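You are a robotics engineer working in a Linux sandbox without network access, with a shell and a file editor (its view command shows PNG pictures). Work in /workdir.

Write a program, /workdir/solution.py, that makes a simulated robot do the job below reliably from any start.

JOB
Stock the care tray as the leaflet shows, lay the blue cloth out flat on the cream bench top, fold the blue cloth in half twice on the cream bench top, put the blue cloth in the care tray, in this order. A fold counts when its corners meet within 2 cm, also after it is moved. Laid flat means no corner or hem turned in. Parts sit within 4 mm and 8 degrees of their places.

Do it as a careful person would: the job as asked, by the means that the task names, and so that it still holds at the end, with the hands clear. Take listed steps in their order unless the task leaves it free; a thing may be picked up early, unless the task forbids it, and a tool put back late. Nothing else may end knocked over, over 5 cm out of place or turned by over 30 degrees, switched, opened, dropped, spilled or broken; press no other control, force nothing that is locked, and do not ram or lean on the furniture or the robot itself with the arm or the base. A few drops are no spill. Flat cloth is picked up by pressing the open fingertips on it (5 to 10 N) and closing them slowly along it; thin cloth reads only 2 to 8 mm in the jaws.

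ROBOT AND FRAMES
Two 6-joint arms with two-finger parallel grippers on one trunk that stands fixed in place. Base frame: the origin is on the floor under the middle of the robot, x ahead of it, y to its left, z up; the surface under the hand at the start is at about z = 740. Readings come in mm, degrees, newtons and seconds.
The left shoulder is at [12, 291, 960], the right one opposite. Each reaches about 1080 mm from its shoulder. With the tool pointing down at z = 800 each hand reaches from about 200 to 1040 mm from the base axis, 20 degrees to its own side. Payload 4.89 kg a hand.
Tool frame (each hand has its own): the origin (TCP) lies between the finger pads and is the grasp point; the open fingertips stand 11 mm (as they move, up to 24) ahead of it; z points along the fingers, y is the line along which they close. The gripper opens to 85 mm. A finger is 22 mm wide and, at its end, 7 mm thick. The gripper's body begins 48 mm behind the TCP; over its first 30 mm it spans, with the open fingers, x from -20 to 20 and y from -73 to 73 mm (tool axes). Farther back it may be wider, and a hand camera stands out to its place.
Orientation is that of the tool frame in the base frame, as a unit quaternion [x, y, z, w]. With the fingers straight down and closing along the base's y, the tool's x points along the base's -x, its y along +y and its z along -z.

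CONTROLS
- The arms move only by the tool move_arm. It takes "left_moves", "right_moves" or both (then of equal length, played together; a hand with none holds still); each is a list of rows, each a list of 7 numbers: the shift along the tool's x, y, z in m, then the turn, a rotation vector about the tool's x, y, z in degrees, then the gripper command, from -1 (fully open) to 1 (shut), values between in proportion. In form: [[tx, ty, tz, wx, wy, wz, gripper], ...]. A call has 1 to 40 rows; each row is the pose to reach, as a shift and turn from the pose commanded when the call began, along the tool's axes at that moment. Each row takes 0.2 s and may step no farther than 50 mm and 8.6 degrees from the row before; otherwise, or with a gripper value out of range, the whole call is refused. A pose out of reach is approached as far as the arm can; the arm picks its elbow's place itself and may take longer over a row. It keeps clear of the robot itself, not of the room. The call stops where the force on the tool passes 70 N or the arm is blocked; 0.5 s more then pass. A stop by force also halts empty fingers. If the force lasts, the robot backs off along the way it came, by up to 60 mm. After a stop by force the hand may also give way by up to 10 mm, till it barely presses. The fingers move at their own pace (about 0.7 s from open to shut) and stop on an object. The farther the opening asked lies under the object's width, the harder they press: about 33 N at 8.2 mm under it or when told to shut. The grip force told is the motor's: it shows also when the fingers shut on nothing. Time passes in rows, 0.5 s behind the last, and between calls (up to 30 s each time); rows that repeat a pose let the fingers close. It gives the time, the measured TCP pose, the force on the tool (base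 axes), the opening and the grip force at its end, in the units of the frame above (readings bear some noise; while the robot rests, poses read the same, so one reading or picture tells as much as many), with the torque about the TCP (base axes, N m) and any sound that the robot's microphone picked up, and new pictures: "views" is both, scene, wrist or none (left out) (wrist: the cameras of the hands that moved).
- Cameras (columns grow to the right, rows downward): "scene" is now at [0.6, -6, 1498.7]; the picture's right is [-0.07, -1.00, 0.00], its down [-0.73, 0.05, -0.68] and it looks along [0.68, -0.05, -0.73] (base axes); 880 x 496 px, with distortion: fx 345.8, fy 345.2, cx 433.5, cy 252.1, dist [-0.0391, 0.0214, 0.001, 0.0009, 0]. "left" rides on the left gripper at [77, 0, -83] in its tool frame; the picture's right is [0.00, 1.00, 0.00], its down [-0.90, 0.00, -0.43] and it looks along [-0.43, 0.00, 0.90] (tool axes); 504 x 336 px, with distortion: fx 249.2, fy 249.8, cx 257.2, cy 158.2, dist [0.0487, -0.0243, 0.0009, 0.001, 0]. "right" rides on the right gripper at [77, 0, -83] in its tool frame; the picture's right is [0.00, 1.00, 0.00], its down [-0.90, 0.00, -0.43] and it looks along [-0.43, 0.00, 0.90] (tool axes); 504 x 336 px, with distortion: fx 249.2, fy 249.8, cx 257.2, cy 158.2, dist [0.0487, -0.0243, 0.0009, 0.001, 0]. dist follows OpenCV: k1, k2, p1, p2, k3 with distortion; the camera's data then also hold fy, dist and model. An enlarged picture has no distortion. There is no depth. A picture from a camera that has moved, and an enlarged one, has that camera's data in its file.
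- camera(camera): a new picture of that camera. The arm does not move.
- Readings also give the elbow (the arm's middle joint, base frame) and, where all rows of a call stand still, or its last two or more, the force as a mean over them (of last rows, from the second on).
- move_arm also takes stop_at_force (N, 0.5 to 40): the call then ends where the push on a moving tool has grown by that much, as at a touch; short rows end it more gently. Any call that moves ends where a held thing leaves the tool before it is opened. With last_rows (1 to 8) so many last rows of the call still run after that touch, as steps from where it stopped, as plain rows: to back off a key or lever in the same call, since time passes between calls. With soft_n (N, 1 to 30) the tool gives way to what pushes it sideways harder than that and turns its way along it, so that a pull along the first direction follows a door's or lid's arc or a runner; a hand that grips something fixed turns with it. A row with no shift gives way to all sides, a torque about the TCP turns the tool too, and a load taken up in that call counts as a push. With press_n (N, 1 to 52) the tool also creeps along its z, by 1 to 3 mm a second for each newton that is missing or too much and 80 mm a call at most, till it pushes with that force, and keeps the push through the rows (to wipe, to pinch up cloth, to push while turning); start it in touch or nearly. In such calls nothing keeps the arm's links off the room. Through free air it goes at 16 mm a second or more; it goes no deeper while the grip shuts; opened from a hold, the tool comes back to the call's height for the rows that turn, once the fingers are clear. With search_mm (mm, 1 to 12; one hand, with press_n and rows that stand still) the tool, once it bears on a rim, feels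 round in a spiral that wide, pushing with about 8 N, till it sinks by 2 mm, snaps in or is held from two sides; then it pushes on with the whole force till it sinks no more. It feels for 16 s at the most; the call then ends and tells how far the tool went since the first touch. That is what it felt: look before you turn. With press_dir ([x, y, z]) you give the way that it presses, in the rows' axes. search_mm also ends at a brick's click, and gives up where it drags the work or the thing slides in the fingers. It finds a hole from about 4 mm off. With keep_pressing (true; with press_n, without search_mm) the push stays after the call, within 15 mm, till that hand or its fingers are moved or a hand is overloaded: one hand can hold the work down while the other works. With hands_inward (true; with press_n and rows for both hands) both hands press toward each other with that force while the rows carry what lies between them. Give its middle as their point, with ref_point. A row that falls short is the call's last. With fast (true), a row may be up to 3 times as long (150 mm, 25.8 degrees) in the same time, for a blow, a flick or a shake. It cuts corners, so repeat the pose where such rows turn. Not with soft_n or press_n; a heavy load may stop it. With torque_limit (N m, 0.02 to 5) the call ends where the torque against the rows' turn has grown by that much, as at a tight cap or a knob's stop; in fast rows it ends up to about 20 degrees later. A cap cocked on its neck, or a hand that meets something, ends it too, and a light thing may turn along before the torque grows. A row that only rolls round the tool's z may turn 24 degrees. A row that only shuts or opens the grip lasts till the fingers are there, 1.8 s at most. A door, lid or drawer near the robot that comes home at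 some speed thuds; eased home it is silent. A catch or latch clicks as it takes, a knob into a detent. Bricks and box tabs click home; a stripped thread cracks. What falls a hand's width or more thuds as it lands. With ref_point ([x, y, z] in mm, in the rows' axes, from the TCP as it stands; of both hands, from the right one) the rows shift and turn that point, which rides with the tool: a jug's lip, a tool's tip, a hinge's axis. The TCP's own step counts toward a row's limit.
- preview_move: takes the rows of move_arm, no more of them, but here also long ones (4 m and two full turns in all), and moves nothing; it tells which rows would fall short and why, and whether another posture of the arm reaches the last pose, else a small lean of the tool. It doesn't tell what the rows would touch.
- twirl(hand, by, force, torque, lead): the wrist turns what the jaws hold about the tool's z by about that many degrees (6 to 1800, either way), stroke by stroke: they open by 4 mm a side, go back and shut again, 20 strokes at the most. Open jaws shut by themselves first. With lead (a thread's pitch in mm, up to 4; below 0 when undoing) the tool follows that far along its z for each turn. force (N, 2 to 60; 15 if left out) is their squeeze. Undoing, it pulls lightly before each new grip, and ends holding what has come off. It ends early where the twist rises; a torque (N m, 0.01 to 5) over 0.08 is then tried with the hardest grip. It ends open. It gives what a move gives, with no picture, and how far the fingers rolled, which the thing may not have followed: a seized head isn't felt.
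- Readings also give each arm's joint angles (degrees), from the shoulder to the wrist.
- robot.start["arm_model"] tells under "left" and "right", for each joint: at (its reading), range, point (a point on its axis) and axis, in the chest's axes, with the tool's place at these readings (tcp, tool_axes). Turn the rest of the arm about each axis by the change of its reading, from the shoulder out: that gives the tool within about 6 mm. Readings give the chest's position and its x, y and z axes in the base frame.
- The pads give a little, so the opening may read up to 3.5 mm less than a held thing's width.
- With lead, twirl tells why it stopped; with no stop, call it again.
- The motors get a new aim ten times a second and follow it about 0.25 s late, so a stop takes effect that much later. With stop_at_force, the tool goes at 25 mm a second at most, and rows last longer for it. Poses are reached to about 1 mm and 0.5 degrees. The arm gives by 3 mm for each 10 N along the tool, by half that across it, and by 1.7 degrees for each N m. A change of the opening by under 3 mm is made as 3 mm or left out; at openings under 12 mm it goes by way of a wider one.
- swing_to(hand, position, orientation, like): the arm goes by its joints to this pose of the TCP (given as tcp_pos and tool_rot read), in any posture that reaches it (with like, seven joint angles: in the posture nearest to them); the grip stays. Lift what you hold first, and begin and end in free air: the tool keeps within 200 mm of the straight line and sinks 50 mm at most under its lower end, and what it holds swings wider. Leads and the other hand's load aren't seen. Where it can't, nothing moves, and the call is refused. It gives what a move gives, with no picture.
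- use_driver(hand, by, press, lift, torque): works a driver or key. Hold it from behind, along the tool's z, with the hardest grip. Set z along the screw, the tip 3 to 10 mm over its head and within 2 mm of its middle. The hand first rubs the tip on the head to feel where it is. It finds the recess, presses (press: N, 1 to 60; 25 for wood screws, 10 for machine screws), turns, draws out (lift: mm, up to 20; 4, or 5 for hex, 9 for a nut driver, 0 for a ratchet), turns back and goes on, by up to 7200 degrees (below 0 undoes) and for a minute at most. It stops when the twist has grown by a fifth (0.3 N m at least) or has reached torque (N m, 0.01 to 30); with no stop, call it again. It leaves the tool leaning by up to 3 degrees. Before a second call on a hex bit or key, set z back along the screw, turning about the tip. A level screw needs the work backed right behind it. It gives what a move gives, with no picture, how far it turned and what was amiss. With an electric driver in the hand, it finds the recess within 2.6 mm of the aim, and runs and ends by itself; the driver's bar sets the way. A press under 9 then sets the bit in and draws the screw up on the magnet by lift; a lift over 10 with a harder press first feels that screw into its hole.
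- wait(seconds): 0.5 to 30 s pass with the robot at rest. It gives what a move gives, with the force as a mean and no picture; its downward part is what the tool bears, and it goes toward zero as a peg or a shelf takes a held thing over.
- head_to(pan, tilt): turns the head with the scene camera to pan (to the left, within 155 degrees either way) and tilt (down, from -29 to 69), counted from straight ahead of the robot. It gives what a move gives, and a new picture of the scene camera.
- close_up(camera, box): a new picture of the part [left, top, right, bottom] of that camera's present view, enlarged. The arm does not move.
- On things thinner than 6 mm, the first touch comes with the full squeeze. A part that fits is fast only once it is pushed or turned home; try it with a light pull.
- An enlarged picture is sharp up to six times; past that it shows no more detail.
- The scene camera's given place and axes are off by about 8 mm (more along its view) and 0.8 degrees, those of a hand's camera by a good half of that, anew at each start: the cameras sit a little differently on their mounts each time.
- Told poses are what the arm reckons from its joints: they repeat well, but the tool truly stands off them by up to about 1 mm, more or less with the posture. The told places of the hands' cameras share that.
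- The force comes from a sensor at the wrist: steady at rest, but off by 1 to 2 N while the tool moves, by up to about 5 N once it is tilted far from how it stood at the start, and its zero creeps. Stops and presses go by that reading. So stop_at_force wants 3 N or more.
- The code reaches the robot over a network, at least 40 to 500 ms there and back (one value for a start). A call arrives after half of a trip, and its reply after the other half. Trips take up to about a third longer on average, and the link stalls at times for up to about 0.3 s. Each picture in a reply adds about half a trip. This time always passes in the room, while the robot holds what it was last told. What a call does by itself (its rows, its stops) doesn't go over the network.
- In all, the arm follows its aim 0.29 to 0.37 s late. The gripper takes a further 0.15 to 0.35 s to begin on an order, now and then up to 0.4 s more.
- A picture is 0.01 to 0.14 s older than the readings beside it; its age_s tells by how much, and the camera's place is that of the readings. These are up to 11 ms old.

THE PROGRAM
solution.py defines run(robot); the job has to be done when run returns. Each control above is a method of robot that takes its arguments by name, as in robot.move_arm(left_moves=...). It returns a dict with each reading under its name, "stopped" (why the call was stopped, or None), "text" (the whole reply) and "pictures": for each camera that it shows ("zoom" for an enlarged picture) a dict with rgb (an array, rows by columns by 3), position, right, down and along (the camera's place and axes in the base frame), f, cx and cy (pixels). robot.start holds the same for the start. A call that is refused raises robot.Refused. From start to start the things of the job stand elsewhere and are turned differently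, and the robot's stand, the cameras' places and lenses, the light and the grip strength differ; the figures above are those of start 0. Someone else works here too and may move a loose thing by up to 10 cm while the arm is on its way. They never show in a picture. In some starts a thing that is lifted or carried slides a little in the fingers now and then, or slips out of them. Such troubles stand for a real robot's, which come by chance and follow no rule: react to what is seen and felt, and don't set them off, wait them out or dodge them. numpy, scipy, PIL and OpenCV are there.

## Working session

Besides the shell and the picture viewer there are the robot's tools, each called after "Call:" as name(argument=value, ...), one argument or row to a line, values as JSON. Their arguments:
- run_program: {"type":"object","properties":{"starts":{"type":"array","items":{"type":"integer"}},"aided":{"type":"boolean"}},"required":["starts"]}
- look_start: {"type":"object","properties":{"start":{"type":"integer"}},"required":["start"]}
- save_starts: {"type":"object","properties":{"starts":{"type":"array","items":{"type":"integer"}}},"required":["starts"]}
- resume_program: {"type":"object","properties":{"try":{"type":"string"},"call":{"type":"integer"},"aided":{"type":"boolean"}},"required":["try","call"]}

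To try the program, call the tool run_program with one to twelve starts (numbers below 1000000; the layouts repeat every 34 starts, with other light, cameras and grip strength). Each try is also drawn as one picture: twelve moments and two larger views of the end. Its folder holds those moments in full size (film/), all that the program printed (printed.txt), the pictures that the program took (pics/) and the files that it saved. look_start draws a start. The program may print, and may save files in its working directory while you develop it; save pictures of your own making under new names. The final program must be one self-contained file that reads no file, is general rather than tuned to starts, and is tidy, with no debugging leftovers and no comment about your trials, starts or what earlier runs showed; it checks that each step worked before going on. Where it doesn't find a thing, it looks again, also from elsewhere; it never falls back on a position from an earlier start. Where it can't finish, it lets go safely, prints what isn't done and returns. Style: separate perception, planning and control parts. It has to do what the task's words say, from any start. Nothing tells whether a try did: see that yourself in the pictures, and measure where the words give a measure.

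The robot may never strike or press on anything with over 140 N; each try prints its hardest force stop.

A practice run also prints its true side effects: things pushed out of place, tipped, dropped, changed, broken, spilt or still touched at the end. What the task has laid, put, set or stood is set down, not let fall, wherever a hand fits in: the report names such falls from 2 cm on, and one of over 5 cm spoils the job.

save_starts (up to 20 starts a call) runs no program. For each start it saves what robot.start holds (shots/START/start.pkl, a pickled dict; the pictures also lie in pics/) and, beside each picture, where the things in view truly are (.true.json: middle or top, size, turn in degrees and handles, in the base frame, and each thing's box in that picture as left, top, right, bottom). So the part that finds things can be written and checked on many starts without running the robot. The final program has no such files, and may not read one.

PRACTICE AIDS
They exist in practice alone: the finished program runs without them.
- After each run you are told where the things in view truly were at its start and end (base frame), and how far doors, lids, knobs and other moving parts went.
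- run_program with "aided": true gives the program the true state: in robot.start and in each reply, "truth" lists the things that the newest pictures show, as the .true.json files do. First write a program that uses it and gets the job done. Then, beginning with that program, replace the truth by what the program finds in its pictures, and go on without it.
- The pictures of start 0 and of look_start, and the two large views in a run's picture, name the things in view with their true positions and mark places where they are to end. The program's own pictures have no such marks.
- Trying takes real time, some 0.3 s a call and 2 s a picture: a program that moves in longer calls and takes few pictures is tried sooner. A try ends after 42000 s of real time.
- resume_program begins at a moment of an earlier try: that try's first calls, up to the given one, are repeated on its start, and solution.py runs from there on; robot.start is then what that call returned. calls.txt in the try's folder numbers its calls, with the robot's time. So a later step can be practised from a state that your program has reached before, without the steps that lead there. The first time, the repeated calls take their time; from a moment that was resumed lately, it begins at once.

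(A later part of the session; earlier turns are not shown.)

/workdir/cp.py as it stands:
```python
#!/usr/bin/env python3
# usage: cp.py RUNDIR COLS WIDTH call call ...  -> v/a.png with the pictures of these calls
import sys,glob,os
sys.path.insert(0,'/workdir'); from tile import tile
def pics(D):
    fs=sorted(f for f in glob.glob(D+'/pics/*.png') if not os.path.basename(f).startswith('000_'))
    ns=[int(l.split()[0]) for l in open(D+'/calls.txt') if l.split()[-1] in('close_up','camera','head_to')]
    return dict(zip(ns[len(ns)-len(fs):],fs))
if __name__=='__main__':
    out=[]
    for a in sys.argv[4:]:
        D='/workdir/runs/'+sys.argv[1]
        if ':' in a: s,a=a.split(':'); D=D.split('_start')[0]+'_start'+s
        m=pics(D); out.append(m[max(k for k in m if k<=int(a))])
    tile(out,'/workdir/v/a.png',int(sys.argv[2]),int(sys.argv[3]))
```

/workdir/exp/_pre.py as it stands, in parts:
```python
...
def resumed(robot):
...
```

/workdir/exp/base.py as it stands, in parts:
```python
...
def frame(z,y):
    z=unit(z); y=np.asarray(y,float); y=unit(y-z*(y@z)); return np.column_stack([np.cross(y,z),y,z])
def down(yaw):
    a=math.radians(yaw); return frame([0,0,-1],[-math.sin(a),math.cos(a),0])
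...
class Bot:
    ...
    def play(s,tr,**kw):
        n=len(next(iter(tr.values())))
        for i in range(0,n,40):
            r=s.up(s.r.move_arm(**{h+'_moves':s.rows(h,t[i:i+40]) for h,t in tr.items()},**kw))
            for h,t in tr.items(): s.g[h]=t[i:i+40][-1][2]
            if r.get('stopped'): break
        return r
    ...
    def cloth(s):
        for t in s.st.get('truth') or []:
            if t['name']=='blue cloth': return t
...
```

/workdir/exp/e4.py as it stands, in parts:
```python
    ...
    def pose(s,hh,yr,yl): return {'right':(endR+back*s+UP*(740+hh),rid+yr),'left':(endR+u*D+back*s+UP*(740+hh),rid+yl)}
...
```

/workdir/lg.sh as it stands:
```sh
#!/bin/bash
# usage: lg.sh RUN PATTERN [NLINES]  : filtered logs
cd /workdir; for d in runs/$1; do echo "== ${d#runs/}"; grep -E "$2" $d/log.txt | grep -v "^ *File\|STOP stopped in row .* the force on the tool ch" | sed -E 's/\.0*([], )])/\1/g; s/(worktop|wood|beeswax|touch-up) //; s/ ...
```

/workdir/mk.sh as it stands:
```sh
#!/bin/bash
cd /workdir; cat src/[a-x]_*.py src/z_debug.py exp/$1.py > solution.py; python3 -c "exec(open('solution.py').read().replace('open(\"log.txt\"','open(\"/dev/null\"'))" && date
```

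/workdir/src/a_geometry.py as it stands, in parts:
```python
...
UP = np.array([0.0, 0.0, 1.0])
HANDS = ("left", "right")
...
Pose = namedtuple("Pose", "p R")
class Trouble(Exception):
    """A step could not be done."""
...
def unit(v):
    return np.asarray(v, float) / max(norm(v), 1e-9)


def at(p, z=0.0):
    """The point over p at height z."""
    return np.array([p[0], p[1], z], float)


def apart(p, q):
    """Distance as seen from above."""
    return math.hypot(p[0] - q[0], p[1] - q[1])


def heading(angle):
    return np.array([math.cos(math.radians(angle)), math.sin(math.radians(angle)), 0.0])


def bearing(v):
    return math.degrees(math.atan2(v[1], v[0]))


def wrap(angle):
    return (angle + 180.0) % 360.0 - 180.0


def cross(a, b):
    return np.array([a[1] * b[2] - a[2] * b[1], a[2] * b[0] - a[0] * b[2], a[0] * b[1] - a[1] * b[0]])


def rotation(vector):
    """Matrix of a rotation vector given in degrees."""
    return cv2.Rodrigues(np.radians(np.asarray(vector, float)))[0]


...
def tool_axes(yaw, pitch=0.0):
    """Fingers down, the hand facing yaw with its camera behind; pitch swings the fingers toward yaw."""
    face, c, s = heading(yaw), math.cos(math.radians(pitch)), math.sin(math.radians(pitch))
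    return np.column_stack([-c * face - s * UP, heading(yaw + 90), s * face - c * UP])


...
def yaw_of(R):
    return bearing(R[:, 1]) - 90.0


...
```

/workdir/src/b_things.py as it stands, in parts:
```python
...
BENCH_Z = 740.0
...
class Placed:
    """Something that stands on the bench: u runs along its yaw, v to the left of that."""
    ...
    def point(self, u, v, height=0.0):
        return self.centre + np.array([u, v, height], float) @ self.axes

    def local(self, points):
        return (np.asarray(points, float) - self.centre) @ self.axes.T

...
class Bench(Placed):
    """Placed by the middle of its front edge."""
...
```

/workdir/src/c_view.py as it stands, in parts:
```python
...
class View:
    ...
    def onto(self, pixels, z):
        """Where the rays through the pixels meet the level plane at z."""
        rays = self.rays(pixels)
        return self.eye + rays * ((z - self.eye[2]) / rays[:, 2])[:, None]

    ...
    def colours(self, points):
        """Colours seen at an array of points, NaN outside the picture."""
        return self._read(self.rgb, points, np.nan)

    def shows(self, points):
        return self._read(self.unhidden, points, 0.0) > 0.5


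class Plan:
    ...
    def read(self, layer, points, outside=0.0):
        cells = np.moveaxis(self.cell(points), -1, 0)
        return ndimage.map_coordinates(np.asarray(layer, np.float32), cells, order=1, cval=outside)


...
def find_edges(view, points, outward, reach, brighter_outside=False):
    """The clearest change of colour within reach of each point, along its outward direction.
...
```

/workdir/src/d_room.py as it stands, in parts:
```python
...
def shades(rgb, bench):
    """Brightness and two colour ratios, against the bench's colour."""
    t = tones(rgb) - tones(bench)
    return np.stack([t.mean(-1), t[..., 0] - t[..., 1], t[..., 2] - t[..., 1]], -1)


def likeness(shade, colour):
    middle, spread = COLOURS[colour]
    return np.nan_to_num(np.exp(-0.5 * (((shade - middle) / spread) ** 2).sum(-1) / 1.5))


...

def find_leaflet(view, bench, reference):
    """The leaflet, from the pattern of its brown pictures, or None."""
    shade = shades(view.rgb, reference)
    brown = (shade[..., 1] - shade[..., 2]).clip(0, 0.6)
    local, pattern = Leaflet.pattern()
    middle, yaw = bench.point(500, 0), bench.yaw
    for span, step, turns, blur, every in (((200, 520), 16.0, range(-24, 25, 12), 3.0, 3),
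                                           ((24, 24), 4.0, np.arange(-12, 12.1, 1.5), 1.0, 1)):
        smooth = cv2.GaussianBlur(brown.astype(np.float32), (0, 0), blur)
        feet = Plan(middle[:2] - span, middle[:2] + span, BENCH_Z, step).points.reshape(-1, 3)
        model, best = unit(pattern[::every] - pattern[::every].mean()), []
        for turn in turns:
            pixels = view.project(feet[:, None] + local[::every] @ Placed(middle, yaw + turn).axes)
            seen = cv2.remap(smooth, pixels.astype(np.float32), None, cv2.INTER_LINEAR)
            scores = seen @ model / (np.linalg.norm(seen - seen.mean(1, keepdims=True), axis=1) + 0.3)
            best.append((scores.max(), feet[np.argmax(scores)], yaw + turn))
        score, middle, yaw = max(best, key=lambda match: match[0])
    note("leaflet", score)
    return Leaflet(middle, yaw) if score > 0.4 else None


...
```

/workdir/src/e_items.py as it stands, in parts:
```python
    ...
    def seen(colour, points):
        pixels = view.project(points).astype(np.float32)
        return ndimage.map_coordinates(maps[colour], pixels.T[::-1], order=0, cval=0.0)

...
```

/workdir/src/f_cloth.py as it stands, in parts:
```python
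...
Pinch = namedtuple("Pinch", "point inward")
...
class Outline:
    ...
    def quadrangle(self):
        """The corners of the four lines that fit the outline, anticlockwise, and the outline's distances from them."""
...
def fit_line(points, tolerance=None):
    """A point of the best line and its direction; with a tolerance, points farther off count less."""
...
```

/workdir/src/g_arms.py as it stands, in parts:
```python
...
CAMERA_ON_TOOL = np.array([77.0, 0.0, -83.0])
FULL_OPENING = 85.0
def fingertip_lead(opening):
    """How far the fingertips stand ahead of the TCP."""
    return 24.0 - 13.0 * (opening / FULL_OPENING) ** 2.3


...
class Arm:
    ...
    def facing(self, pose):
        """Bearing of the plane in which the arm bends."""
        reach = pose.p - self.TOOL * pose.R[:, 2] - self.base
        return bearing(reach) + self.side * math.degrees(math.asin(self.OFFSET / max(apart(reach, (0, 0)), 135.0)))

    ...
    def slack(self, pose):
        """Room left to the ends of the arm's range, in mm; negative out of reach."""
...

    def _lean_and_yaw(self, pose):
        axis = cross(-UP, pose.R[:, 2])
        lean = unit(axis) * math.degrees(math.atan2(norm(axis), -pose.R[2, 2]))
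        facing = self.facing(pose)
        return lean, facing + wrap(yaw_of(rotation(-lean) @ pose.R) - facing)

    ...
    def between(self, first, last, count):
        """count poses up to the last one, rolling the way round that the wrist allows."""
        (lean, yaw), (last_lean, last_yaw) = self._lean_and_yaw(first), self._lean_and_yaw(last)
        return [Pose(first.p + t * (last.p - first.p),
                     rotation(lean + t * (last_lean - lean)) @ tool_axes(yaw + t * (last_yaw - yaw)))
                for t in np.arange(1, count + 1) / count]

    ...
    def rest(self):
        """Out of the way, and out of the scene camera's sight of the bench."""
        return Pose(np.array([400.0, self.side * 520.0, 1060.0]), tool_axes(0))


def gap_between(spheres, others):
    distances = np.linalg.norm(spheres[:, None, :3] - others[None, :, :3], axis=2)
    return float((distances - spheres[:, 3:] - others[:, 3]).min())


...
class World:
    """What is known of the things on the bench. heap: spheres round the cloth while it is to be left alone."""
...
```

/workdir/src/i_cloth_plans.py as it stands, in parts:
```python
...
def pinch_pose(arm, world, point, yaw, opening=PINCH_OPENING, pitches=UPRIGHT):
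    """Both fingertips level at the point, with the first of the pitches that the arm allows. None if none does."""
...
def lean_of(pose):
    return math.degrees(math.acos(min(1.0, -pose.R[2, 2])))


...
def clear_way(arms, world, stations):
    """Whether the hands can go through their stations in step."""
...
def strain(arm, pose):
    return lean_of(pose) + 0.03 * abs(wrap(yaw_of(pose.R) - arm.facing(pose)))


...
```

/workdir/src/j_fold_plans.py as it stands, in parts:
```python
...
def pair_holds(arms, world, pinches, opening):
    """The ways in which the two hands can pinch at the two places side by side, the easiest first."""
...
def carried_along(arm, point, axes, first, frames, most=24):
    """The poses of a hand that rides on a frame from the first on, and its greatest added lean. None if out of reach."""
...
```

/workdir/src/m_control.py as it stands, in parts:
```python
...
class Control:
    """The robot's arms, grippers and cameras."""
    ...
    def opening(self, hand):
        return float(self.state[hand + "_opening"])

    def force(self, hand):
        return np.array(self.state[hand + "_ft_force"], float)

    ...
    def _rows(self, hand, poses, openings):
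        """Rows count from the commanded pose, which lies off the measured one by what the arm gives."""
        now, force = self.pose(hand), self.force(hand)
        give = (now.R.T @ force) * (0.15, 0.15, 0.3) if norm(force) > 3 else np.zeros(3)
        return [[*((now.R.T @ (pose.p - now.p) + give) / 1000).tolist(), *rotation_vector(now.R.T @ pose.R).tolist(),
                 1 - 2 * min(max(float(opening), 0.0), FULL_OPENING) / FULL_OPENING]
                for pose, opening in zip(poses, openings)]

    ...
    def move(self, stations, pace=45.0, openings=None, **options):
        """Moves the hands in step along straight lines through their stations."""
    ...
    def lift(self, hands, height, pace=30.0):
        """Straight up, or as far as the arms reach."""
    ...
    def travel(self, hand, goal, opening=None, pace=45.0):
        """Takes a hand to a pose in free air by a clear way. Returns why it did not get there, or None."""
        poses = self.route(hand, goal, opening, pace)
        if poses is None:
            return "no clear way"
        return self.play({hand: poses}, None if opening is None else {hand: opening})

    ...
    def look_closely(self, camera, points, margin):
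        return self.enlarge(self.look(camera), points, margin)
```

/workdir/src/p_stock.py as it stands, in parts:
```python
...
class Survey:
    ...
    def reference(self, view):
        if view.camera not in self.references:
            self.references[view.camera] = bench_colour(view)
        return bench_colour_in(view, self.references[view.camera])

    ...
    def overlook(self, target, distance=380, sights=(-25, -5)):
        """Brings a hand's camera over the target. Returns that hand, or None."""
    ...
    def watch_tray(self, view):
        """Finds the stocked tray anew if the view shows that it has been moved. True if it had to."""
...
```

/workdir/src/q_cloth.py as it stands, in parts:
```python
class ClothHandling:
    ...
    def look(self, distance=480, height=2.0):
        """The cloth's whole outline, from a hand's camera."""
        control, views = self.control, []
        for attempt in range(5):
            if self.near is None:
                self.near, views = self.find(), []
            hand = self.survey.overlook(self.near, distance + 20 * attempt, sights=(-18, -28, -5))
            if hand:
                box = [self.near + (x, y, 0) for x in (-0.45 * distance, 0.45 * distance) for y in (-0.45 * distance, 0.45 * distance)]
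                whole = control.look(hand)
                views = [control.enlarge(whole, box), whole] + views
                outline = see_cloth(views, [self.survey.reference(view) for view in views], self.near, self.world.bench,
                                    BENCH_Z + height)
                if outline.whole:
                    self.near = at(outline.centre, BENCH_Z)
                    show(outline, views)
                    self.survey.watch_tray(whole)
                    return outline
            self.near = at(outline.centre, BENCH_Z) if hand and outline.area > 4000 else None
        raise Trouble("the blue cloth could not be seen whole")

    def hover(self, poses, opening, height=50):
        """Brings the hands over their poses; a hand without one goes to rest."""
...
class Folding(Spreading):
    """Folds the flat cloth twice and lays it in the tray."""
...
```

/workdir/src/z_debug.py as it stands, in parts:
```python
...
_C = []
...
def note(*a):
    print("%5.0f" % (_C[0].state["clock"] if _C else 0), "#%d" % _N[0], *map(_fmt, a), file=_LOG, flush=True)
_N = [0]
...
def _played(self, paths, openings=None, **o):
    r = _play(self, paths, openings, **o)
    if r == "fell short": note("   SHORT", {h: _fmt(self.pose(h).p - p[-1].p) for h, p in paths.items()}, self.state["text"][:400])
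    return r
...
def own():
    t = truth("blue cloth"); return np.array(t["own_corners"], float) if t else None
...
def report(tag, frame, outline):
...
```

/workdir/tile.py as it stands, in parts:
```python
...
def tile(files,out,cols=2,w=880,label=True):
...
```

```bash
cd /workdir && cat > src/k_edge_plans.py <<'P'


OVERHANG, EDGE_GAP, CLASP_OPENING = 24.0, 3.0, 60.0

# A hand's hold on the two faces of a hem: its place along the hem, by how much its fingers point aside,
# on which side its camera is, and by how much its fingers point down.
Clasp = namedtuple("Clasp", "across skew camera tilt")


def clasp_pose(hem, clasp):
    """The hem's frame has its v along the line of the fingertips and its u toward the cloth."""
    along, side = heading(hem.yaw + clasp.skew), clasp.camera * heading(hem.yaw + clasp.skew + 90)
    turn, aside = rotation(hem.axes[1] * clasp.tilt), math.sin(math.radians(clasp.skew))
    return Pose(hem.point(0, clasp.across + 10 * aside) - turn @ (fingertip_lead(0) * along + 11 * abs(aside) * hem.axes[0]),
                turn @ np.column_stack([side, cross(along, side), along]))


def clasp_ways(arm, hem, across, frames, last_tilts):
    """Costs and stations for a hand that comes down before the hem, clasps it and goes through the frames.

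    frames: each with the share of the hand's turn to its last tilt."""
    ways = []
    for skew, camera in itertools.product(range(-40, 41, 10), (1, -1)):
        for tilt in (15, 22, 30, 38):
            clasp = Clasp(across, skew, camera, tilt)
            hold = clasp_pose(hem, clasp)
            ready = Pose(hold.p - 26 * hem.axes[0], hold.R)
            coming = [Pose(ready.p + UP * 110, hold.R), ready, hold]
            if all(arm.slack(pose) > 5 and arm.own_gap(pose) > 0 for pose in coming):
                for rank, last in enumerate(last_tilts):
                    going = [clasp_pose(frame, clasp._replace(tilt=tilt + share * (last - tilt))) for frame, share in frames]
                    if all(arm.slack(pose) > 8 for pose in going):
                        ways.append((tilt + 0.02 * skew ** 2 + 6 * rank, coming + going))
                        break
                break
    return ways


def plan_clasping(arms, world, hem, acrosses, frames, last_tilts):
    """The best way for both hands to clasp the hem and take it through the frames: its cost and their stations."""
    ways = [clasp_ways(arms[hand], hem, across, frames, last_tilts) for hand, across in zip(HANDS, acrosses)]
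    for left, right in sorted(itertools.product(*ways), key=lambda pair: pair[0][0] + pair[1][0]):
        spheres = [arms[hand].spheres(way[1][2], CLASP_OPENING) for hand, way in zip(HANDS, (left, right))]
        stations = {"left": left[1], "right": right[1]}
        if gap_between(*spheres) > 12 and min(map(world.clearance, spheres)) > 3 and clear_way(arms, world, stations):
            return left[0] + right[0], stations
    return None


def plan_turning_over(arms, world, hem, acrosses, end):
    """Stations that fold the clasped hem over to the frame where it is to end, and then wipe it down."""
    half, turn = apart(hem.centre, end.centre) / 2, wrap(end.yaw - hem.yaw)
    frames = [(Placed(hem.centre + way * (end.centre - hem.centre) + UP * height * half, hem.yaw + way * turn), share)
              for way, height, share in ((0.1, 0.38, 0.3), (0.28, 0.72, 0.55), (0.5, 0.85, 0.8), (0.75, 0.52, 1), (0.94, 0.12, 1))]
    frames += [(Placed(end.point(on, 0), end.yaw), 1) for on in (0, 12, 44)]
    return plan_clasping(arms, world, hem, acrosses, frames, (120, 105, 90, 75))


def plan_shifting(arms, world, first, last):
    """The hand and its poses for fingertips that stand wide apart on the first frame's v and slide to the last."""
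    options = []
    for hand, turn, pitch in itertools.product(HANDS, (0, 180), (0, 8, -8, 16, -16)):
        poses = [pinch_pose(arms[hand], world, frame.centre, frame.yaw + turn, FULL_OPENING, (pitch,)) for frame in (first, last)]
        if all(poses):
            rolls = [wrap(yaw_of(pose.R) - arms[hand].facing(pose)) for pose in poses]
            if abs(rolls[1] - rolls[0]) < 180:
                options.append((sum(strain(arms[hand], pose) for pose in poses) + 0.02 * apart(first.centre, arms[hand].base), hand, poses))
    return min(options, key=lambda option: option[0])[1:] if options else None
P
python3 - <<'P'
p='src/g_arms.py'; s=open(p).read()
s=s.replace('''    def _lean_and_yaw(self, pose):''','''    def own_gap(self, pose):
        """From the hand to the upper arm and the forearm."""
        spheres = self.spheres(pose, FULL_OPENING)
        return gap_between(spheres[:15], spheres[26:])

    def _lean_and_yaw(self, pose):''')
open(p,'w').write(s)
p='src/d_room.py'; s=open(p).read()
s=s.replace('''def find_leaflet(''','''def refine_bench(view, bench, reference, near):
    """The bench with its front edge where a close view shows it, round a place; unchanged if it is not seen."""
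    across = bench.local(near)[1] + np.arange(-240.0, 241.0, 8)
    points = bench.centre + across[:, None] * bench.axes[1]
    inward = np.tile(bench.axes[0], (len(points), 1))
    pixels, steps = find_edges(view, points, inward, 16, True)
    found = view.onto(pixels, BENCH_Z)
    bare = likeness(shades(view.colours(found + 6 * inward), reference), "bench") > 0.2
    found = found[bare & (steps > 0.02) & view.shows(points)]
    if len(found) < 12:
        return bench
    middle, way = fit_line(found, 1.0)
    way = way * np.sign(way @ bench.axes[1])
    note("edge", len(found), bench.local(middle), bearing(way) - 90 - bench.yaw, np.percentile(abs(np.cross(found - middle, way)[:, 2]), (50, 80)))
    return Bench(middle + way * (way @ (bench.centre - middle)), bearing(way) - 90)


def find_leaflet(''')
open(p,'w').write(s)
p='src/q_cloth.py'; s=open(p).read()
s=s.replace('''                    self.survey.watch_tray(whole)
''','''                    self.survey.watch_tray(whole)
                    self.view = whole
''')
open(p,'w').write(s)
P
cat > exp/xl.py <<'P'
def bl(): 
    o = own(); return None if o is None else _C[0].world.bench.local(o).round()
def pic(c, tag, p, m=90):
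    c.look_closely("scene", p, m); note("PIC", _N[0], tag, bl(), [c.opening(h) for h in HANDS])
def quad(o, bench):
    Q = o.quadrangle()[0] * (1, 1, 0) + UP * BENCH_Z
    L = bench.local(Q); return np.roll(Q, -int(np.argmin(L[:, 0] + L[:, 1])), 0)   # near right, far right, far left, near left
def shift(f, first, last, force, thick):
    c = f.control; hand, poses = plan_shifting(f.arms, f.world, first, last)
    if not f.hover({hand: poses[0]}, FULL_OPENING): raise Trouble("hover")
    c.move({hand: [Pose(poses[0].p + UP * thick, poses[0].R)]}, 18)
    now = c.pose(hand); end = Pose(at(poses[1].p, now.p[2]), poses[1].R)
    n = max(2, int(apart(now.p, end.p) / 8), int(abs(wrap(last.yaw - first.yaw)) / 5))
    c.play({hand: [now] * 4 + f.arms[hand].between(now, end, min(n, 33)) + [end] * 2}, press_n=force)
    note("shifted", hand, c.force(hand), c.pose(hand).p - end.p, yaw_of(c.pose(hand).R) - yaw_of(end.R))
    c.lift([hand], 50, 25); f.near = f.near + last.centre - first.centre
def edge_look(f):
    b = f.world.bench; c = f.control; p = b.point(10, b.local(f.near)[1])
    hand = f.survey.overlook(p, 300, (-18, -28)); v = c.look(hand)
    f.world.bench = refine_bench(v, b, f.survey.reference(v), p)
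def to_edge(f, o, force, over=OVERHANG):
    b = f.world.bench; Q = quad(o, b)
    hem = Placed((Q[0] + Q[3]) / 2, bearing(Q[3] - Q[0]) - 90); v = b.local(hem.centre)[1]
    shift(f, Placed(hem.point(48, 0), hem.yaw), Placed(b.point(48 - over, v), b.yaw), force, 5)
def side_pic(f, tag):
    c = f.control; b = f.world.bench; p = b.point(-10, b.local(f.near)[1] - 40, 0)
    c.rest(["left"]); R = tool_axes(80, 55); pose = Pose(p - R @ (unit([-0.43, 0, 0.9]) * 300 + CAMERA_ON_TOOL), R)
    if not c.travel("right", pose, 85): c.look_closely("right", p, 60); note("PIC", _N[0], tag, bl())
def clasp(f, st):
    c = f.control
    if not f.hover({h: p[0] for h, p in st.items()}, CLASP_OPENING, 0): raise Trouble("hover")
    r = c.move({h: p[1:2] for h, p in st.items()}, 30) or c.move({h: p[2:3] for h, p in st.items()}, 13)
    m = (st["left"][2].p + st["right"][2].p) / 2
    c.play({h: [p[2]] * 6 for h, p in st.items()}, dict.fromkeys(HANDS, (45, 30, 15, 0, 0, 0)))
    note("clasped", r, [(c.opening(h), c.force(h), c.pose(h).p - st[h][2].p, np.array(c.state[h + "_joint angles"])) for h in HANDS]); pic(c, "clasped", m)
def turn_over(f, o):
    c = f.control; b = f.world.bench; Q = quad(o, b); L = b.local(Q); v = (L[0, 1] + L[3, 1]) / 2; w = (L[3, 1] - L[0, 1]) / 2
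    hem = Placed(b.point(-EDGE_GAP, v, 2), b.yaw); far = Placed((Q[1] + Q[2]) / 2, bearing(Q[2] - Q[1]) - 90)
    end = Placed(far.point(EDGE_GAP - OVERHANG, 0, 9), far.yaw)
    t = time.time(); cost, st = plan_turning_over(f.arms, f.world, hem, (w - 15, 15 - w), end)
    note("OVER", cost, time.time() - t, L.round(), [(lean_of(p[2]), bearing(p[2].R[:, 2]), p[2].R[1, 0], lean_of(p[-1])) for p in st.values()])
    clasp(f, st)
    c.move({h: p[3:6] for h, p in st.items()}, 20); pic(c, "apex", b.point(120, v, 50), 170)
    c.move({h: p[6:-2] for h, p in st.items()}, 20); pic(c, "down", b.point(200, v, 10), 110)
    c.play({h: [p[-2]] * 2 for h, p in st.items()}, dict.fromkeys(HANDS, 26)); pic(c, "open", b.point(200, v, 10), 110)
    c.move({h: p[-1:] for h, p in st.items()}, 8); c.lift(HANDS, 60, 20); f.near = far.point(-70, 0)
def turn_round(f, o, way, force):
    b = f.world.bench; Q = quad(o, b); a, z = (Q[3], Q[2]) if way > 0 else (Q[1], Q[0])
    hem = Placed((a + z) / 2, bearing(z - a) - 90); v = b.local(o.centre)[1]
    shift(f, Placed(hem.point(48, 0), hem.yaw), Placed(b.point(48 - OVERHANG, v), b.yaw), force, 9); f.near = b.point(50, v)
P
cat exp/xl.py - > exp/x1.py <<'P'
def run(robot):
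    try:
        c, survey = resumed(robot); f = Folding(c, survey)
        o = f.look(400, 4); edge_look(f); b = f.world.bench; report("fold1", b, o); note("at", bl())
        to_edge(f, o, 30); o = f.look(400, 4); report("shifted", b, o); side_pic(f, "droop")
        turn_over(f, o); o = f.look(300, 6); report("fold2", b, o)
        turn_round(f, o, 1, 40); o = f.look(300, 6); report("turned", b, o); side_pic(f, "droop")
    except Exception:
        note(traceback.format_exc())
P
./res.sh x1 046_start10; cat tp.sh
```

```text
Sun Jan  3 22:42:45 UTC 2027
#!/bin/bash
# usage: tp.sh COLS WIDTH RUN... : tiles pictures named in PIC lines and plan views
cd /workdir; rm -f v/a.png; python3 - "$@" <<'P'
import sys,glob,re; sys.path.insert(0,'/workdir')
from cp import pics; from tile import tile
out=[]
for r in sys.argv[3:]:
  for D in sorted(glob.glob('runs/'+r+'*')):
    m=pics(D); L=open(D+'/log.txt').read().split('\n'); last=int(open(D+'/calls.txt').read().strip().split('\n')[-1].split()[0])
    n=max(int(x) for l in L for x in re.findall(r'^ *\d+ #(\d+)',l)); base=last-n; k=0
    for l in L:
        t=l.split()
        if len(t)>3 and t[2]=='PIC': out.append(m[max(c for c in m if c<=int(t[3])+base)])
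        if len(t)>3 and t[2]=='TRUE':
            k+=1
            if k>1: out.append(D+'/cl_%02d.png'%k)
tile(out,'v/a.png',int(sys.argv[1]),int(sys.argv[2]))
P
```

Call:
resume_program(
  try="046_start10",
  call=330,
  aided=true,
)

```text
start 10: the program ran to its end; ended at 491 s after 20 calls; force stops 0; side effects: none; picture: runs/047_start10/film.png
truly, at the start (base frame, mm): care tray middle [647.0, -115.0, 760.0], turned -86.0 degrees; worktop oil bottle middle [798.0, -370.0, 793.0], turned -179.0 degrees; wood soap bottle middle [849.0, -128.0, 789.0], turned 134.0 degrees; beeswax jar middle [635.0, -391.0, 766.0], turned -161.0 degrees; touch-up stick middle [869.0, -188.0, 775.0], turned -147.0 degrees; touch-up pen middle [809.0, -35.0, 776.0], turned -96.0 degrees; blue cloth middle [681.0, 215.0, 757.0], its own corners [[636.0, 325.0, 741.0], [649.0, 232.0, 746.0], [786.0, 138.0, 741.0], [610.0, 160.0, 741.0]], 25% lying open; cream bench top top [880.0, 50.0, 740.0], turned -90.0 degrees; care tray top [644.0, -70.0, 746.0], turned -86.0 degrees
truly, at the end (base frame, mm): care tray middle [647.0, -115.0, 760.0], turned -86.0 degrees; worktop oil bottle middle [731.0, -214.0, 799.0], turned -87.0 degrees; wood soap bottle middle [680.0, -218.0, 795.0], turned -82.0 degrees; beeswax jar middle [624.0, -222.0, 772.0], turned -84.0 degrees; touch-up stick middle [566.0, -201.0, 781.0], turned -177.0 degrees; touch-up pen middle [569.0, -252.0, 782.0], turned -76.0 degrees; blue cloth middle [602.0, 182.0, 744.0], its own corners [[457.0, 241.0, 751.0], [741.0, 251.0, 742.0], [749.0, 248.0, 741.0], [462.0, 236.0, 748.0]], 46% lying open; cream bench top top [880.0, 50.0, 740.0], turned -90.0 degrees; care tray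 top [644.0, -70.0, 746.0], turned -86.0 degrees
```

```bash
cd /workdir; W=330 ./lg.sh '047_*' '.' | grep -v TRUE; ./tp.sh 5 390 047
```

```text
== 047_start10
474 #9 edge 59 [-2.3,122.3,-0] 0.15 [0.1,5.7]
474 #9 GAP fold1 ((9 [-6,7,0]) (7 [-4,6,2])) sil [146,295,146,295] [134,293,144,297] 5.53 0.52
474 #9 at [[57,205,9],[348,211,1],[354,204,1],[61,199,7]]
481 #12 shifted left [4,0.5,24.7] [3.2,-1,-23.2] 0.22
484 #16 GAP shifted ((9 [-8,3,1]) (8 [-5,5,3])) sil [152,294,110,290] [138,289,110,289] 6.29 0.46
490 #20 PIC 20 droop [[-23,191,11],[261,201,2],[269,198,1],[-18,186,8]]
490 #20 Traceback (most recent call last):
turn_over(f, o); o = f.look(300, 6); report("fold2", b, o)
~~~~~~~~~^^^^^^
t = time.time(); cost, st = plan_turning_over(f.arms, f.world, hem, (w - 15, 15 - w), end)
^^^^^^^^
TypeError: cannot unpack non-iterable NoneType object
```

View /workdir/v/a.png

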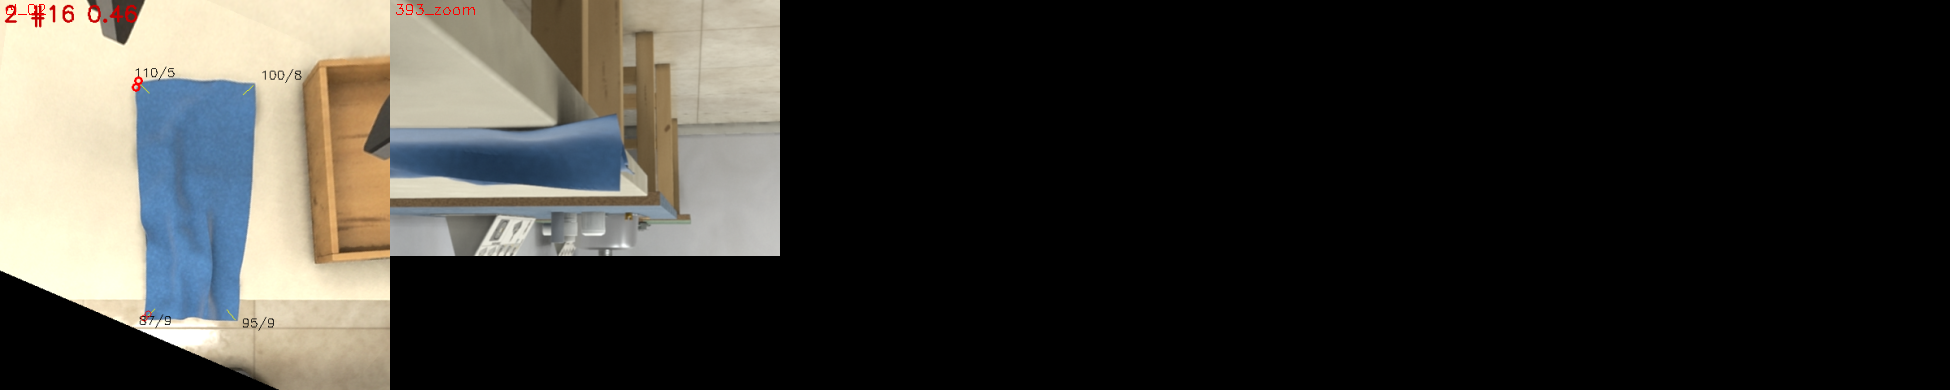

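```bash
cd /workdir && python3 - <<'P'
p='src/k_edge_plans.py'; s=open(p).read()
s=s[:s.index('def plan_shifting')]+'''def plan_shifting(arms, world, pins, first, last):
    """Stations for two shut fingertips that pin the cloth and slide it from one frame to another, or None."""
    turn, options = wrap(last.yaw - first.yaw), []
    frames = [Placed(first.centre + share * (last.centre - first.centre), first.yaw + share * turn)
              for share in np.linspace(0, 1, 2 + int(abs(turn) // 15))[1:]]
    for facing in (0, 45, 90, 135):
        for hold in pair_holds(arms, world, [Pinch(pin, first.yaw + facing) for pin in pins], 0.0)[:8]:
            rides = [carried_along(arms[hand], hold.points[hand], hold.poses[hand].R, first, frames, 12) for hand in HANDS]
            if all(rides):
                options.append((hold.cost + 2 * sum(ride[1] for ride in rides),
                                {hand: [hold.poses[hand]] + ride[0] for hand, ride in zip(HANDS, rides)}))
    return next((stations for _, stations in sorted(options, key=lambda option: option[0])
                 if clear_way(arms, world, stations)), None)
'''
open(p,'w').write(s)
p='exp/xl.py'; s=open(p).read()
s=s[:s.index('def shift')]+'''def shift(f, pins, first, last, force, thick):
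    c = f.control; t = time.time(); st = plan_shifting(f.arms, f.world, pins, first, last)
    note("SHIFT", time.time() - t, [(lean_of(p[0]), lean_of(p[-1]), yaw_of(p[0].R), yaw_of(p[-1].R)) for p in st.values()])
    if not f.hover({h: p[0] for h, p in st.items()}, 0.0): raise Trouble("hover")
    c.move({h: [Pose(p[0].p + UP * thick, p[0].R)] for h, p in st.items()}, 18)
    k = len(st["left"]) - 1; n = min(33 // k, max(1, int(max(apart(p[0].p, p[1].p) for p in st.values()) / 6)))
    paths = {}
    for h, p in st.items():
        path = [p[0]] * 4 + [q for a, b in zip(p, p[1:]) for q in f.arms[h].between(a, b, n)] + [p[-1]] * 2
        paths[h] = [Pose(q.p + UP * (c.pose(h).p[2] - p[0].p[2]), q.R) for q in path]
    c.play(paths, press_n=force)
    note("shifted", [(c.force(h), c.pose(h).p - p[-1].p) for h, p in st.items()])
    c.lift(HANDS, 50, 25); f.near = f.near + last.centre - first.centre
'''+s[s.index('def edge_look'):]
s=s.replace("shift(f, Placed(hem.point(48, 0), hem.yaw), Placed(b.point(48 - over, v), b.yaw), force, 5)","shift(f, [hem.point(42, 50), hem.point(42, -50)], hem, Placed(b.point(-over, v), b.yaw), force, 5)")
s=s.replace("shift(f, Placed(hem.point(48, 0), hem.yaw), Placed(b.point(48 - OVERHANG, v), b.yaw), force, 9)","shift(f, [hem.point(40, way * 45), hem.point(115, -way * 45)], Placed(hem.point(72, 0), hem.yaw), Placed(b.point(72 - OVERHANG, v), b.yaw), force, 9)")
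s=s.replace("R = tool_axes(80, 55)","R = tool_axes(80, 42)")
open(p,'w').write(s)
P
cat exp/xl.py - > exp/x1.py <<'P'
def run(robot):
    try:
        c, survey = resumed(robot); f = Folding(c, survey)
        o = f.look(400, 4); edge_look(f); b = f.world.bench; report("fold1", b, o); note("at", bl())
        to_edge(f, o, 12); o = f.look(400, 4); report("shifted", b, o)
        turn_over(f, o); o = f.look(300, 6); report("fold2", b, o)
        turn_round(f, o, 1, 18); o = f.look(300, 6); report("turned", b, o); side_pic(f, "droop")
    except Exception:
        note(traceback.format_exc())
P
./res.sh x1 046_start10
```

```text
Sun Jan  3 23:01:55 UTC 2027
```

Call:
resume_program(
  try="046_start10",
  call=330,
  aided=true,
)

```text
start 10: the program ran to its end; ended at 506 s after 21 calls; force stops 0; side effects: none; picture: runs/048_start10/film.png
truly, at the start (base frame, mm): care tray middle [647.0, -115.0, 760.0], turned -86.0 degrees; worktop oil bottle middle [798.0, -370.0, 793.0], turned -179.0 degrees; wood soap bottle middle [849.0, -128.0, 789.0], turned 134.0 degrees; beeswax jar middle [635.0, -391.0, 766.0], turned -161.0 degrees; touch-up stick middle [869.0, -188.0, 775.0], turned -147.0 degrees; touch-up pen middle [809.0, -35.0, 776.0], turned -96.0 degrees; blue cloth middle [681.0, 215.0, 757.0], its own corners [[636.0, 325.0, 741.0], [649.0, 232.0, 746.0], [786.0, 138.0, 741.0], [610.0, 160.0, 741.0]], 25% lying open; cream bench top top [880.0, 50.0, 740.0], turned -90.0 degrees; care tray top [644.0, -70.0, 746.0], turned -86.0 degrees
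truly, at the end (base frame, mm): care tray middle [647.0, -115.0, 760.0], turned -86.0 degrees; worktop oil bottle middle [731.0, -214.0, 799.0], turned -87.0 degrees; wood soap bottle middle [680.0, -218.0, 795.0], turned -82.0 degrees; beeswax jar middle [624.0, -222.0, 772.0], turned -84.0 degrees; touch-up stick middle [566.0, -201.0, 781.0], turned -177.0 degrees; touch-up pen middle [569.0, -252.0, 782.0], turned -76.0 degrees; blue cloth middle [605.0, 185.0, 742.0], its own corners [[455.0, 255.0, 745.0], [747.0, 258.0, 741.0], [753.0, 251.0, 741.0], [460.0, 249.0, 743.0]], 51% lying open; cream bench top top [880.0, 50.0, 740.0], turned -90.0 degrees; care tray top [644.0, -70.0, 746.0], turned -86.0 degrees
```

```bash
cd /workdir; W=330 ./lg.sh '048_*' '.' | grep -v TRUE; ./tp.sh 4 480 048
```

```text
== 048_start10
476 #9 edge 58 [-2.6,117.2,-0] 0.12 [0.2,5.5]
476 #9 GAP fold1 ((9 [-6,7,0]) (7 [-4,6,2])) sil [146,295,146,295] [134,293,144,297] 5.42 0.52
476 #9 at [[58,205,9],[349,211,1],[355,204,1],[62,199,7]]
476 #9 SHIFT 0.37 ((0 0 -134 -135.1) (8 8 46 44.9))
490 #13 shifted (([3.4,1.2,12.2] [2.4,-0.3,1.4]) ([3.2,0.1,13.9] [3.5,1.5,0.6]))
499 #18 GAP shifted ((9 [-6,7,0]) (8 [-5,6,2])) sil [147,296,145,292] [134,294,140,294] 5.82 0.51
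499 #18 OVER 44 0.10 [[-17,58,0],[275,61,0],[272,208,0],[-23,203,0]] ((75 -0.13 1 30) (75.2 10.2 -0.99 10))
499 #18    NOWAY left [559.7,202,1037.5] [427.1,238.2,858.2]
504 #19    SHORT {'right': '[-3.4,-39.1,11.2]'} clock: 503.9
left_tcp_pos: [559.8, 202.1, 1037.4]
left_tool_rot: [0.205, 0.979, 0.001, 0]
left_ft_force: [0, 0.2, 0]
left_torque: [-0.02, -0.02, 0]
left_opening: 85.3
left_grip_force: 0.1
left_joint angles: [9.4, 6.8, 0, 98.4, 105.2, 90.1, -14.3]
left_elbow: [108, 405, 1382.1]
right_tcp_pos: [421.9, 81.8, 869.8]
right_tool_rot: [0.587, -0.568, 0.338, -0.468]
right_ft_force: [0.5, 1.2
505 #20    SHORT {'right': '[45.1,34.4,-15.8]'} clock: 504.8
left_tcp_pos: [559.8, 202, 1037.4]
left_tool_rot: [0.205, 0.979, 0.001, 0]
left_ft_force: [-0.2, 0.1, -0.4]
left_torque: [0.01, -0.05, 0]
left_opening: 85.3
left_grip_force: 0.1
left_joint angles: [9.4, 6.8, 0, 98.4, 105.2, 90.1, -14.3]
left_elbow: [109.1, 405, 1382]
right_tcp_pos: [420, 80.7, 869.8]
right_tool_rot: [0.586, -0.569, 0.337, -0.468]
right_ft_force: [0.4, 2.
505 #20    NOWAY left [559.8,202,1037.4] [346.4,278.2,885.2]
506 #21    SHORT {'right': '[95.8,107.8,-42]'} clock: 505.7
left_tcp_pos: [559.8, 202.1, 1037.4]
left_tool_rot: [0.205, 0.979, 0.001, 0]
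left_ft_force: [-0.3, 0.1, -0.3]
left_torque: [0.01, -0.06, 0.01]
left_opening: 85.3
left_grip_force: 0.1
left_joint angles: [9.4, 6.8, 0, 98.4, 105.2, 90.1, -14.3]
left_elbow: [109.1, 405, 1382]
right_tcp_pos: [420.4, 79.6, 870.6]
right_tool_rot: [0.586, -0.569, 0.337, -0.468]
right_ft_force: [0.6, 2
506 #21    NOWAY left [559.8,202.1,1037.4] [265.8,318.1,912.2]
506 #21 Traceback (most recent call last):
turn_over(f, o); o = f.look(300, 6); report("fold2", b, o)
~~~~~~~~~^^^^^^
clasp(f, st)
~~~~~^^^^^^^
if not f.hover({h: p[0] for h, p in st.items()}, CLASP_OPENING, 0): raise Trouble("hover")
^^^^^^^^^^^^^^^^^^^^^^
<run_path>.Trouble: hover
```

View /workdir/v/a.png

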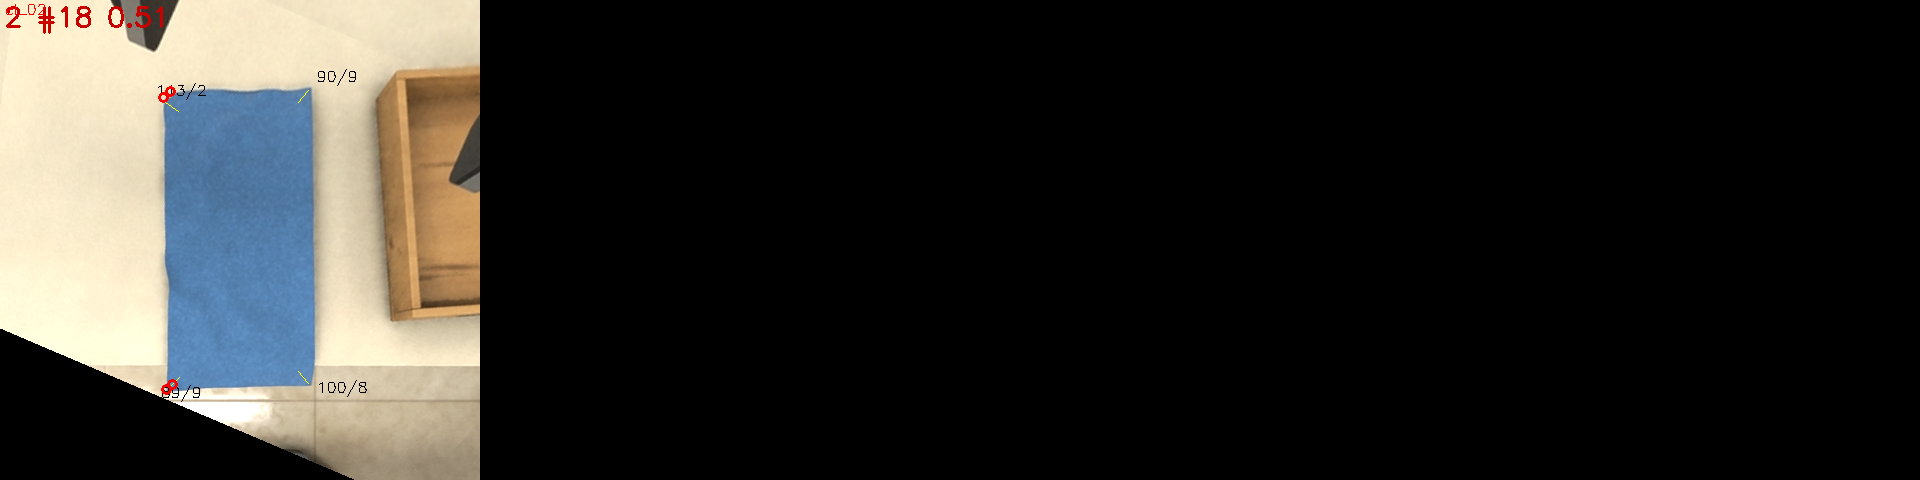

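```bash
cd /workdir && python3 - <<'P'
p='src/k_edge_plans.py'; s=open(p).read()
s=s.replace('''            coming = [Pose(ready.p + UP * 110, hold.R), ready, hold]
''','''            coming = [clasp_pose(Placed(hem.point(90, 0, 170), hem.yaw), clasp._replace(tilt=80)),
                      Pose(ready.p + UP * 70, hold.R), ready, hold]
''').replace("way[1][2]","way[1][3]")
open(p,'w').write(s)
p='exp/xl.py'; s=open(p).read()
s=s.replace('''raise Trouble("hover")
    r = c.move({h: p[1:2] for h, p in st.items()}, 30)''','''raise Trouble("hover")
    for p in st.values(): p.pop(0)
    r = c.move({h: p[0:2] for h, p in st.items()}, 30)''').replace("(lean_of(p[2]), bearing(p[2].R[:, 2]), p[2].R[1, 0], lean_of(p[-1]))","(lean_of(p[3]), bearing(p[3].R[:, 2]), p[3].R[1, 0], lean_of(p[-1]))")
open(p,'w').write(s)
p='src/z_debug.py'; s=open(p).read()
s=s.replace('self.state["text"][:400])','[l for l in self.state["text"].split("\\n") if not l.startswith(("left_", "right_", "chest", "head", "clock"))])')
open(p,'w').write(s)
P
cat > xx.sh <<'P'
#!/bin/bash
# usage: xx.sh NAME RUNDIR... : resume experiment with the helper library
cd /workdir; N=$1; shift; cat exp/xl.py exp/$N.py > exp/_x.py; ./res.sh _x "$@"
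P
chmod +x xx.sh; sed -n '/^def run/,$p' exp/x1.py > /tmp/x && mv /tmp/x exp/x1.py; ./xx.sh x1 046_start10
```

```text
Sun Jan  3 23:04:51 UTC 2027
```

Call:
resume_program(
  try="046_start10",
  call=330,
  aided=true,
)

```text
start 10: the program ran to its end; ended at 507 s after 22 calls; force stops 0; side effects: none; picture: runs/049_start10/film.png
truly, at the start (base frame, mm): care tray middle [647.0, -115.0, 760.0], turned -86.0 degrees; worktop oil bottle middle [798.0, -370.0, 793.0], turned -179.0 degrees; wood soap bottle middle [849.0, -128.0, 789.0], turned 134.0 degrees; beeswax jar middle [635.0, -391.0, 766.0], turned -161.0 degrees; touch-up stick middle [869.0, -188.0, 775.0], turned -147.0 degrees; touch-up pen middle [809.0, -35.0, 776.0], turned -96.0 degrees; blue cloth middle [681.0, 215.0, 757.0], its own corners [[636.0, 325.0, 741.0], [649.0, 232.0, 746.0], [786.0, 138.0, 741.0], [610.0, 160.0, 741.0]], 25% lying open; cream bench top top [880.0, 50.0, 740.0], turned -90.0 degrees; care tray top [644.0, -70.0, 746.0], turned -86.0 degrees
truly, at the end (base frame, mm): care tray middle [647.0, -115.0, 760.0], turned -86.0 degrees; worktop oil bottle middle [731.0, -214.0, 799.0], turned -87.0 degrees; wood soap bottle middle [680.0, -218.0, 795.0], turned -82.0 degrees; beeswax jar middle [624.0, -222.0, 772.0], turned -84.0 degrees; touch-up stick middle [566.0, -201.0, 781.0], turned -177.0 degrees; touch-up pen middle [569.0, -252.0, 782.0], turned -76.0 degrees; blue cloth middle [604.0, 184.0, 742.0], its own corners [[454.0, 255.0, 744.0], [747.0, 255.0, 741.0], [753.0, 249.0, 741.0], [460.0, 249.0, 742.0]], 51% lying open; cream bench top top [880.0, 50.0, 740.0], turned -90.0 degrees; care tray top [644.0, -70.0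, 746.0], turned -86.0 degrees
```

```bash
cd /workdir; W=330 ./lg.sh '049_*' '.' | grep -v TRUE | tail -n +7; ./tp.sh 4 480 049
```

```text
496 #18 GAP shifted ((8 [-6,6,0]) (9 [-6,6,2])) sil [146,296,146,291] [134,295,138,294] 5.59 0.51
496 #18 OVER 53 0.13 [[-18,58,0],[273,60,0],[272,206,0],[-23,204,0]] ((68.4 10.6 0.99 31.5) (75.9 20.5 -0.94 24.8))
507 #21    SHORT {'left': '[15.5,1.1,83.1]', 'right': '[18.8,0.9,86]'} (right hand out of reach, approached as far as the arm can: row 8 (row 8: the arm would meet the robot's body; short by 5 mm and 2 degrees) left joints allow a turn about the tool's z of: [90, -250] right joints allow a turn about the tool's z of: [240, -100]
507 #21 Traceback (most recent call last):
turn_over(f, o); o = f.look(300, 6); report("fold2", b, o)
~~~~~~~~~^^^^^^
clasp(f, st)
~~~~~^^^^^^^
c.play({h: [p[2]] * 6 for h, p in st.items()}, dict.fromkeys(HANDS, (45, 30, 15, 0, 0, 0)))
~~~~~~^^^^^^^^^^^^^^^^^^^^^^^^^^^^^^^^^^^^^^^^^^^^^^^^^^^^^^^^^^^^^^^^^^^^^^^^^^^^^^^^^^^^^
r = _play(self, paths, openings, **o)
reply = self.call("move_arm", **options, **{hand + "_moves": self._rows(hand, path[part], openings[hand][part])
for hand, path in paths.items()})
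r = _call(self, control, **k); _N[0] += 1
reply = getattr(self.robot, control)(**arguments)
~~~~~~~~~~~~^^
Refused: row 1 steps farther than a row can; nothing moved
```

View /workdir/v/a.png

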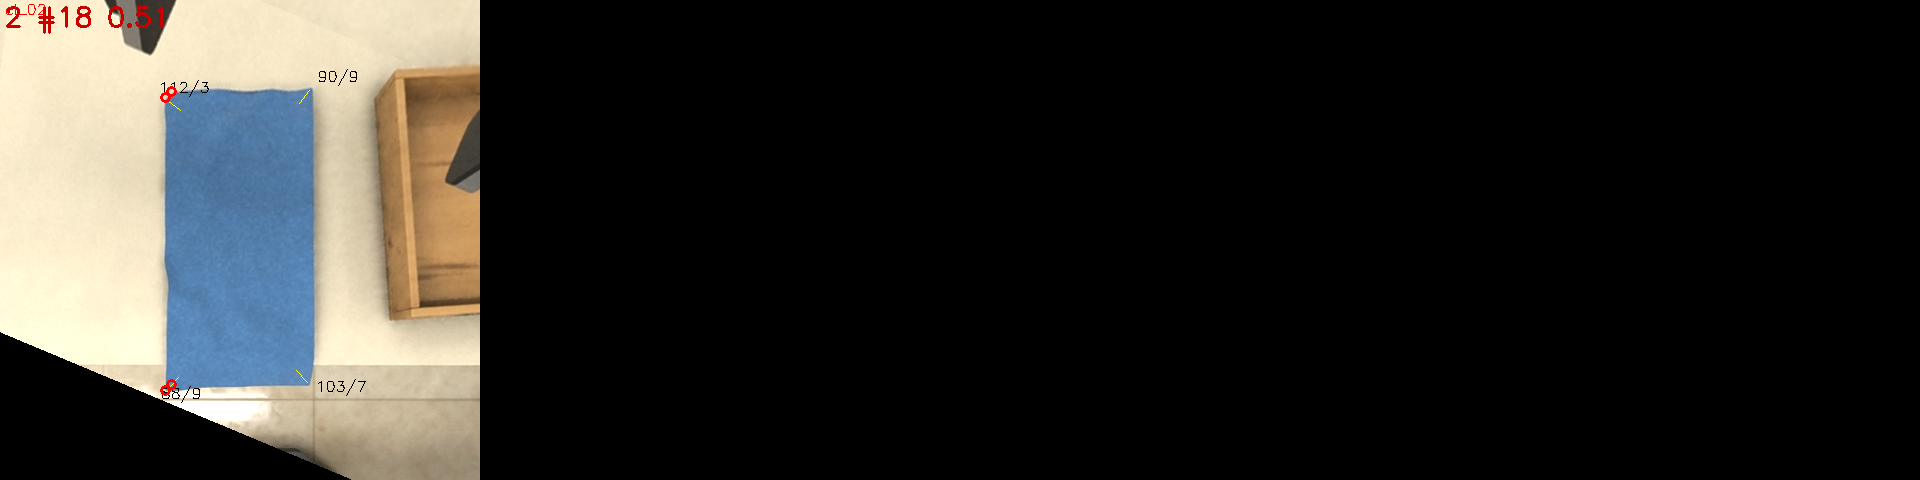

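```bash
cd /workdir && cat > exp/m1.py <<'P'
def run(robot):
    world = World(); c = Control(robot, world); c.rest(); out = []; rng = np.random.default_rng(0); t = time.time()
    while time.time() - t < 400 and len(out) < 700:
        y, skew, cam, tilt, z = rng.uniform(-300, 460), rng.uniform(-45, 45), rng.choice((1, -1)), rng.uniform(5, 45), rng.choice((742, 742, 790))
        cl = Clasp(0, skew, cam, tilt); a = c.arms["left"]
        st = [c.pose("left"), clasp_pose(Placed((660, y, 910), 0), cl._replace(tilt=80)), clasp_pose(Placed((600, y, z), 0), cl)]
        poses = a.between(st[0], st[1], 6) + a.between(st[1], st[2], 6) + [clasp_pose(Placed((x, y, z), 0), cl) for x in range(590, 379, -10)]
        try: r = robot.preview_move(left_moves=c._rows("left", poses, [60] * len(poses)))
        except robot.Refused as e: note("REF", str(e)); continue
        if len(out) < 2: note(list(r))
        out.append(((y, skew, cam, tilt, z), [tuple(p) for p in poses], r["text"]))
    pickle.dump(out, open("map.pkl", "wb")); note(len(out))
P
./mk.sh m1; ls runs/049_start10/film
```

```text
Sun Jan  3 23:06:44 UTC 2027
00_464s.png
01_464s.png
02_465s.png
03_465s.png
04_468s.png
05_468s.png
06_469s.png
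07_469s.png
08_494s.png
09_494s.png
10_507s.png
11_507s.png
```

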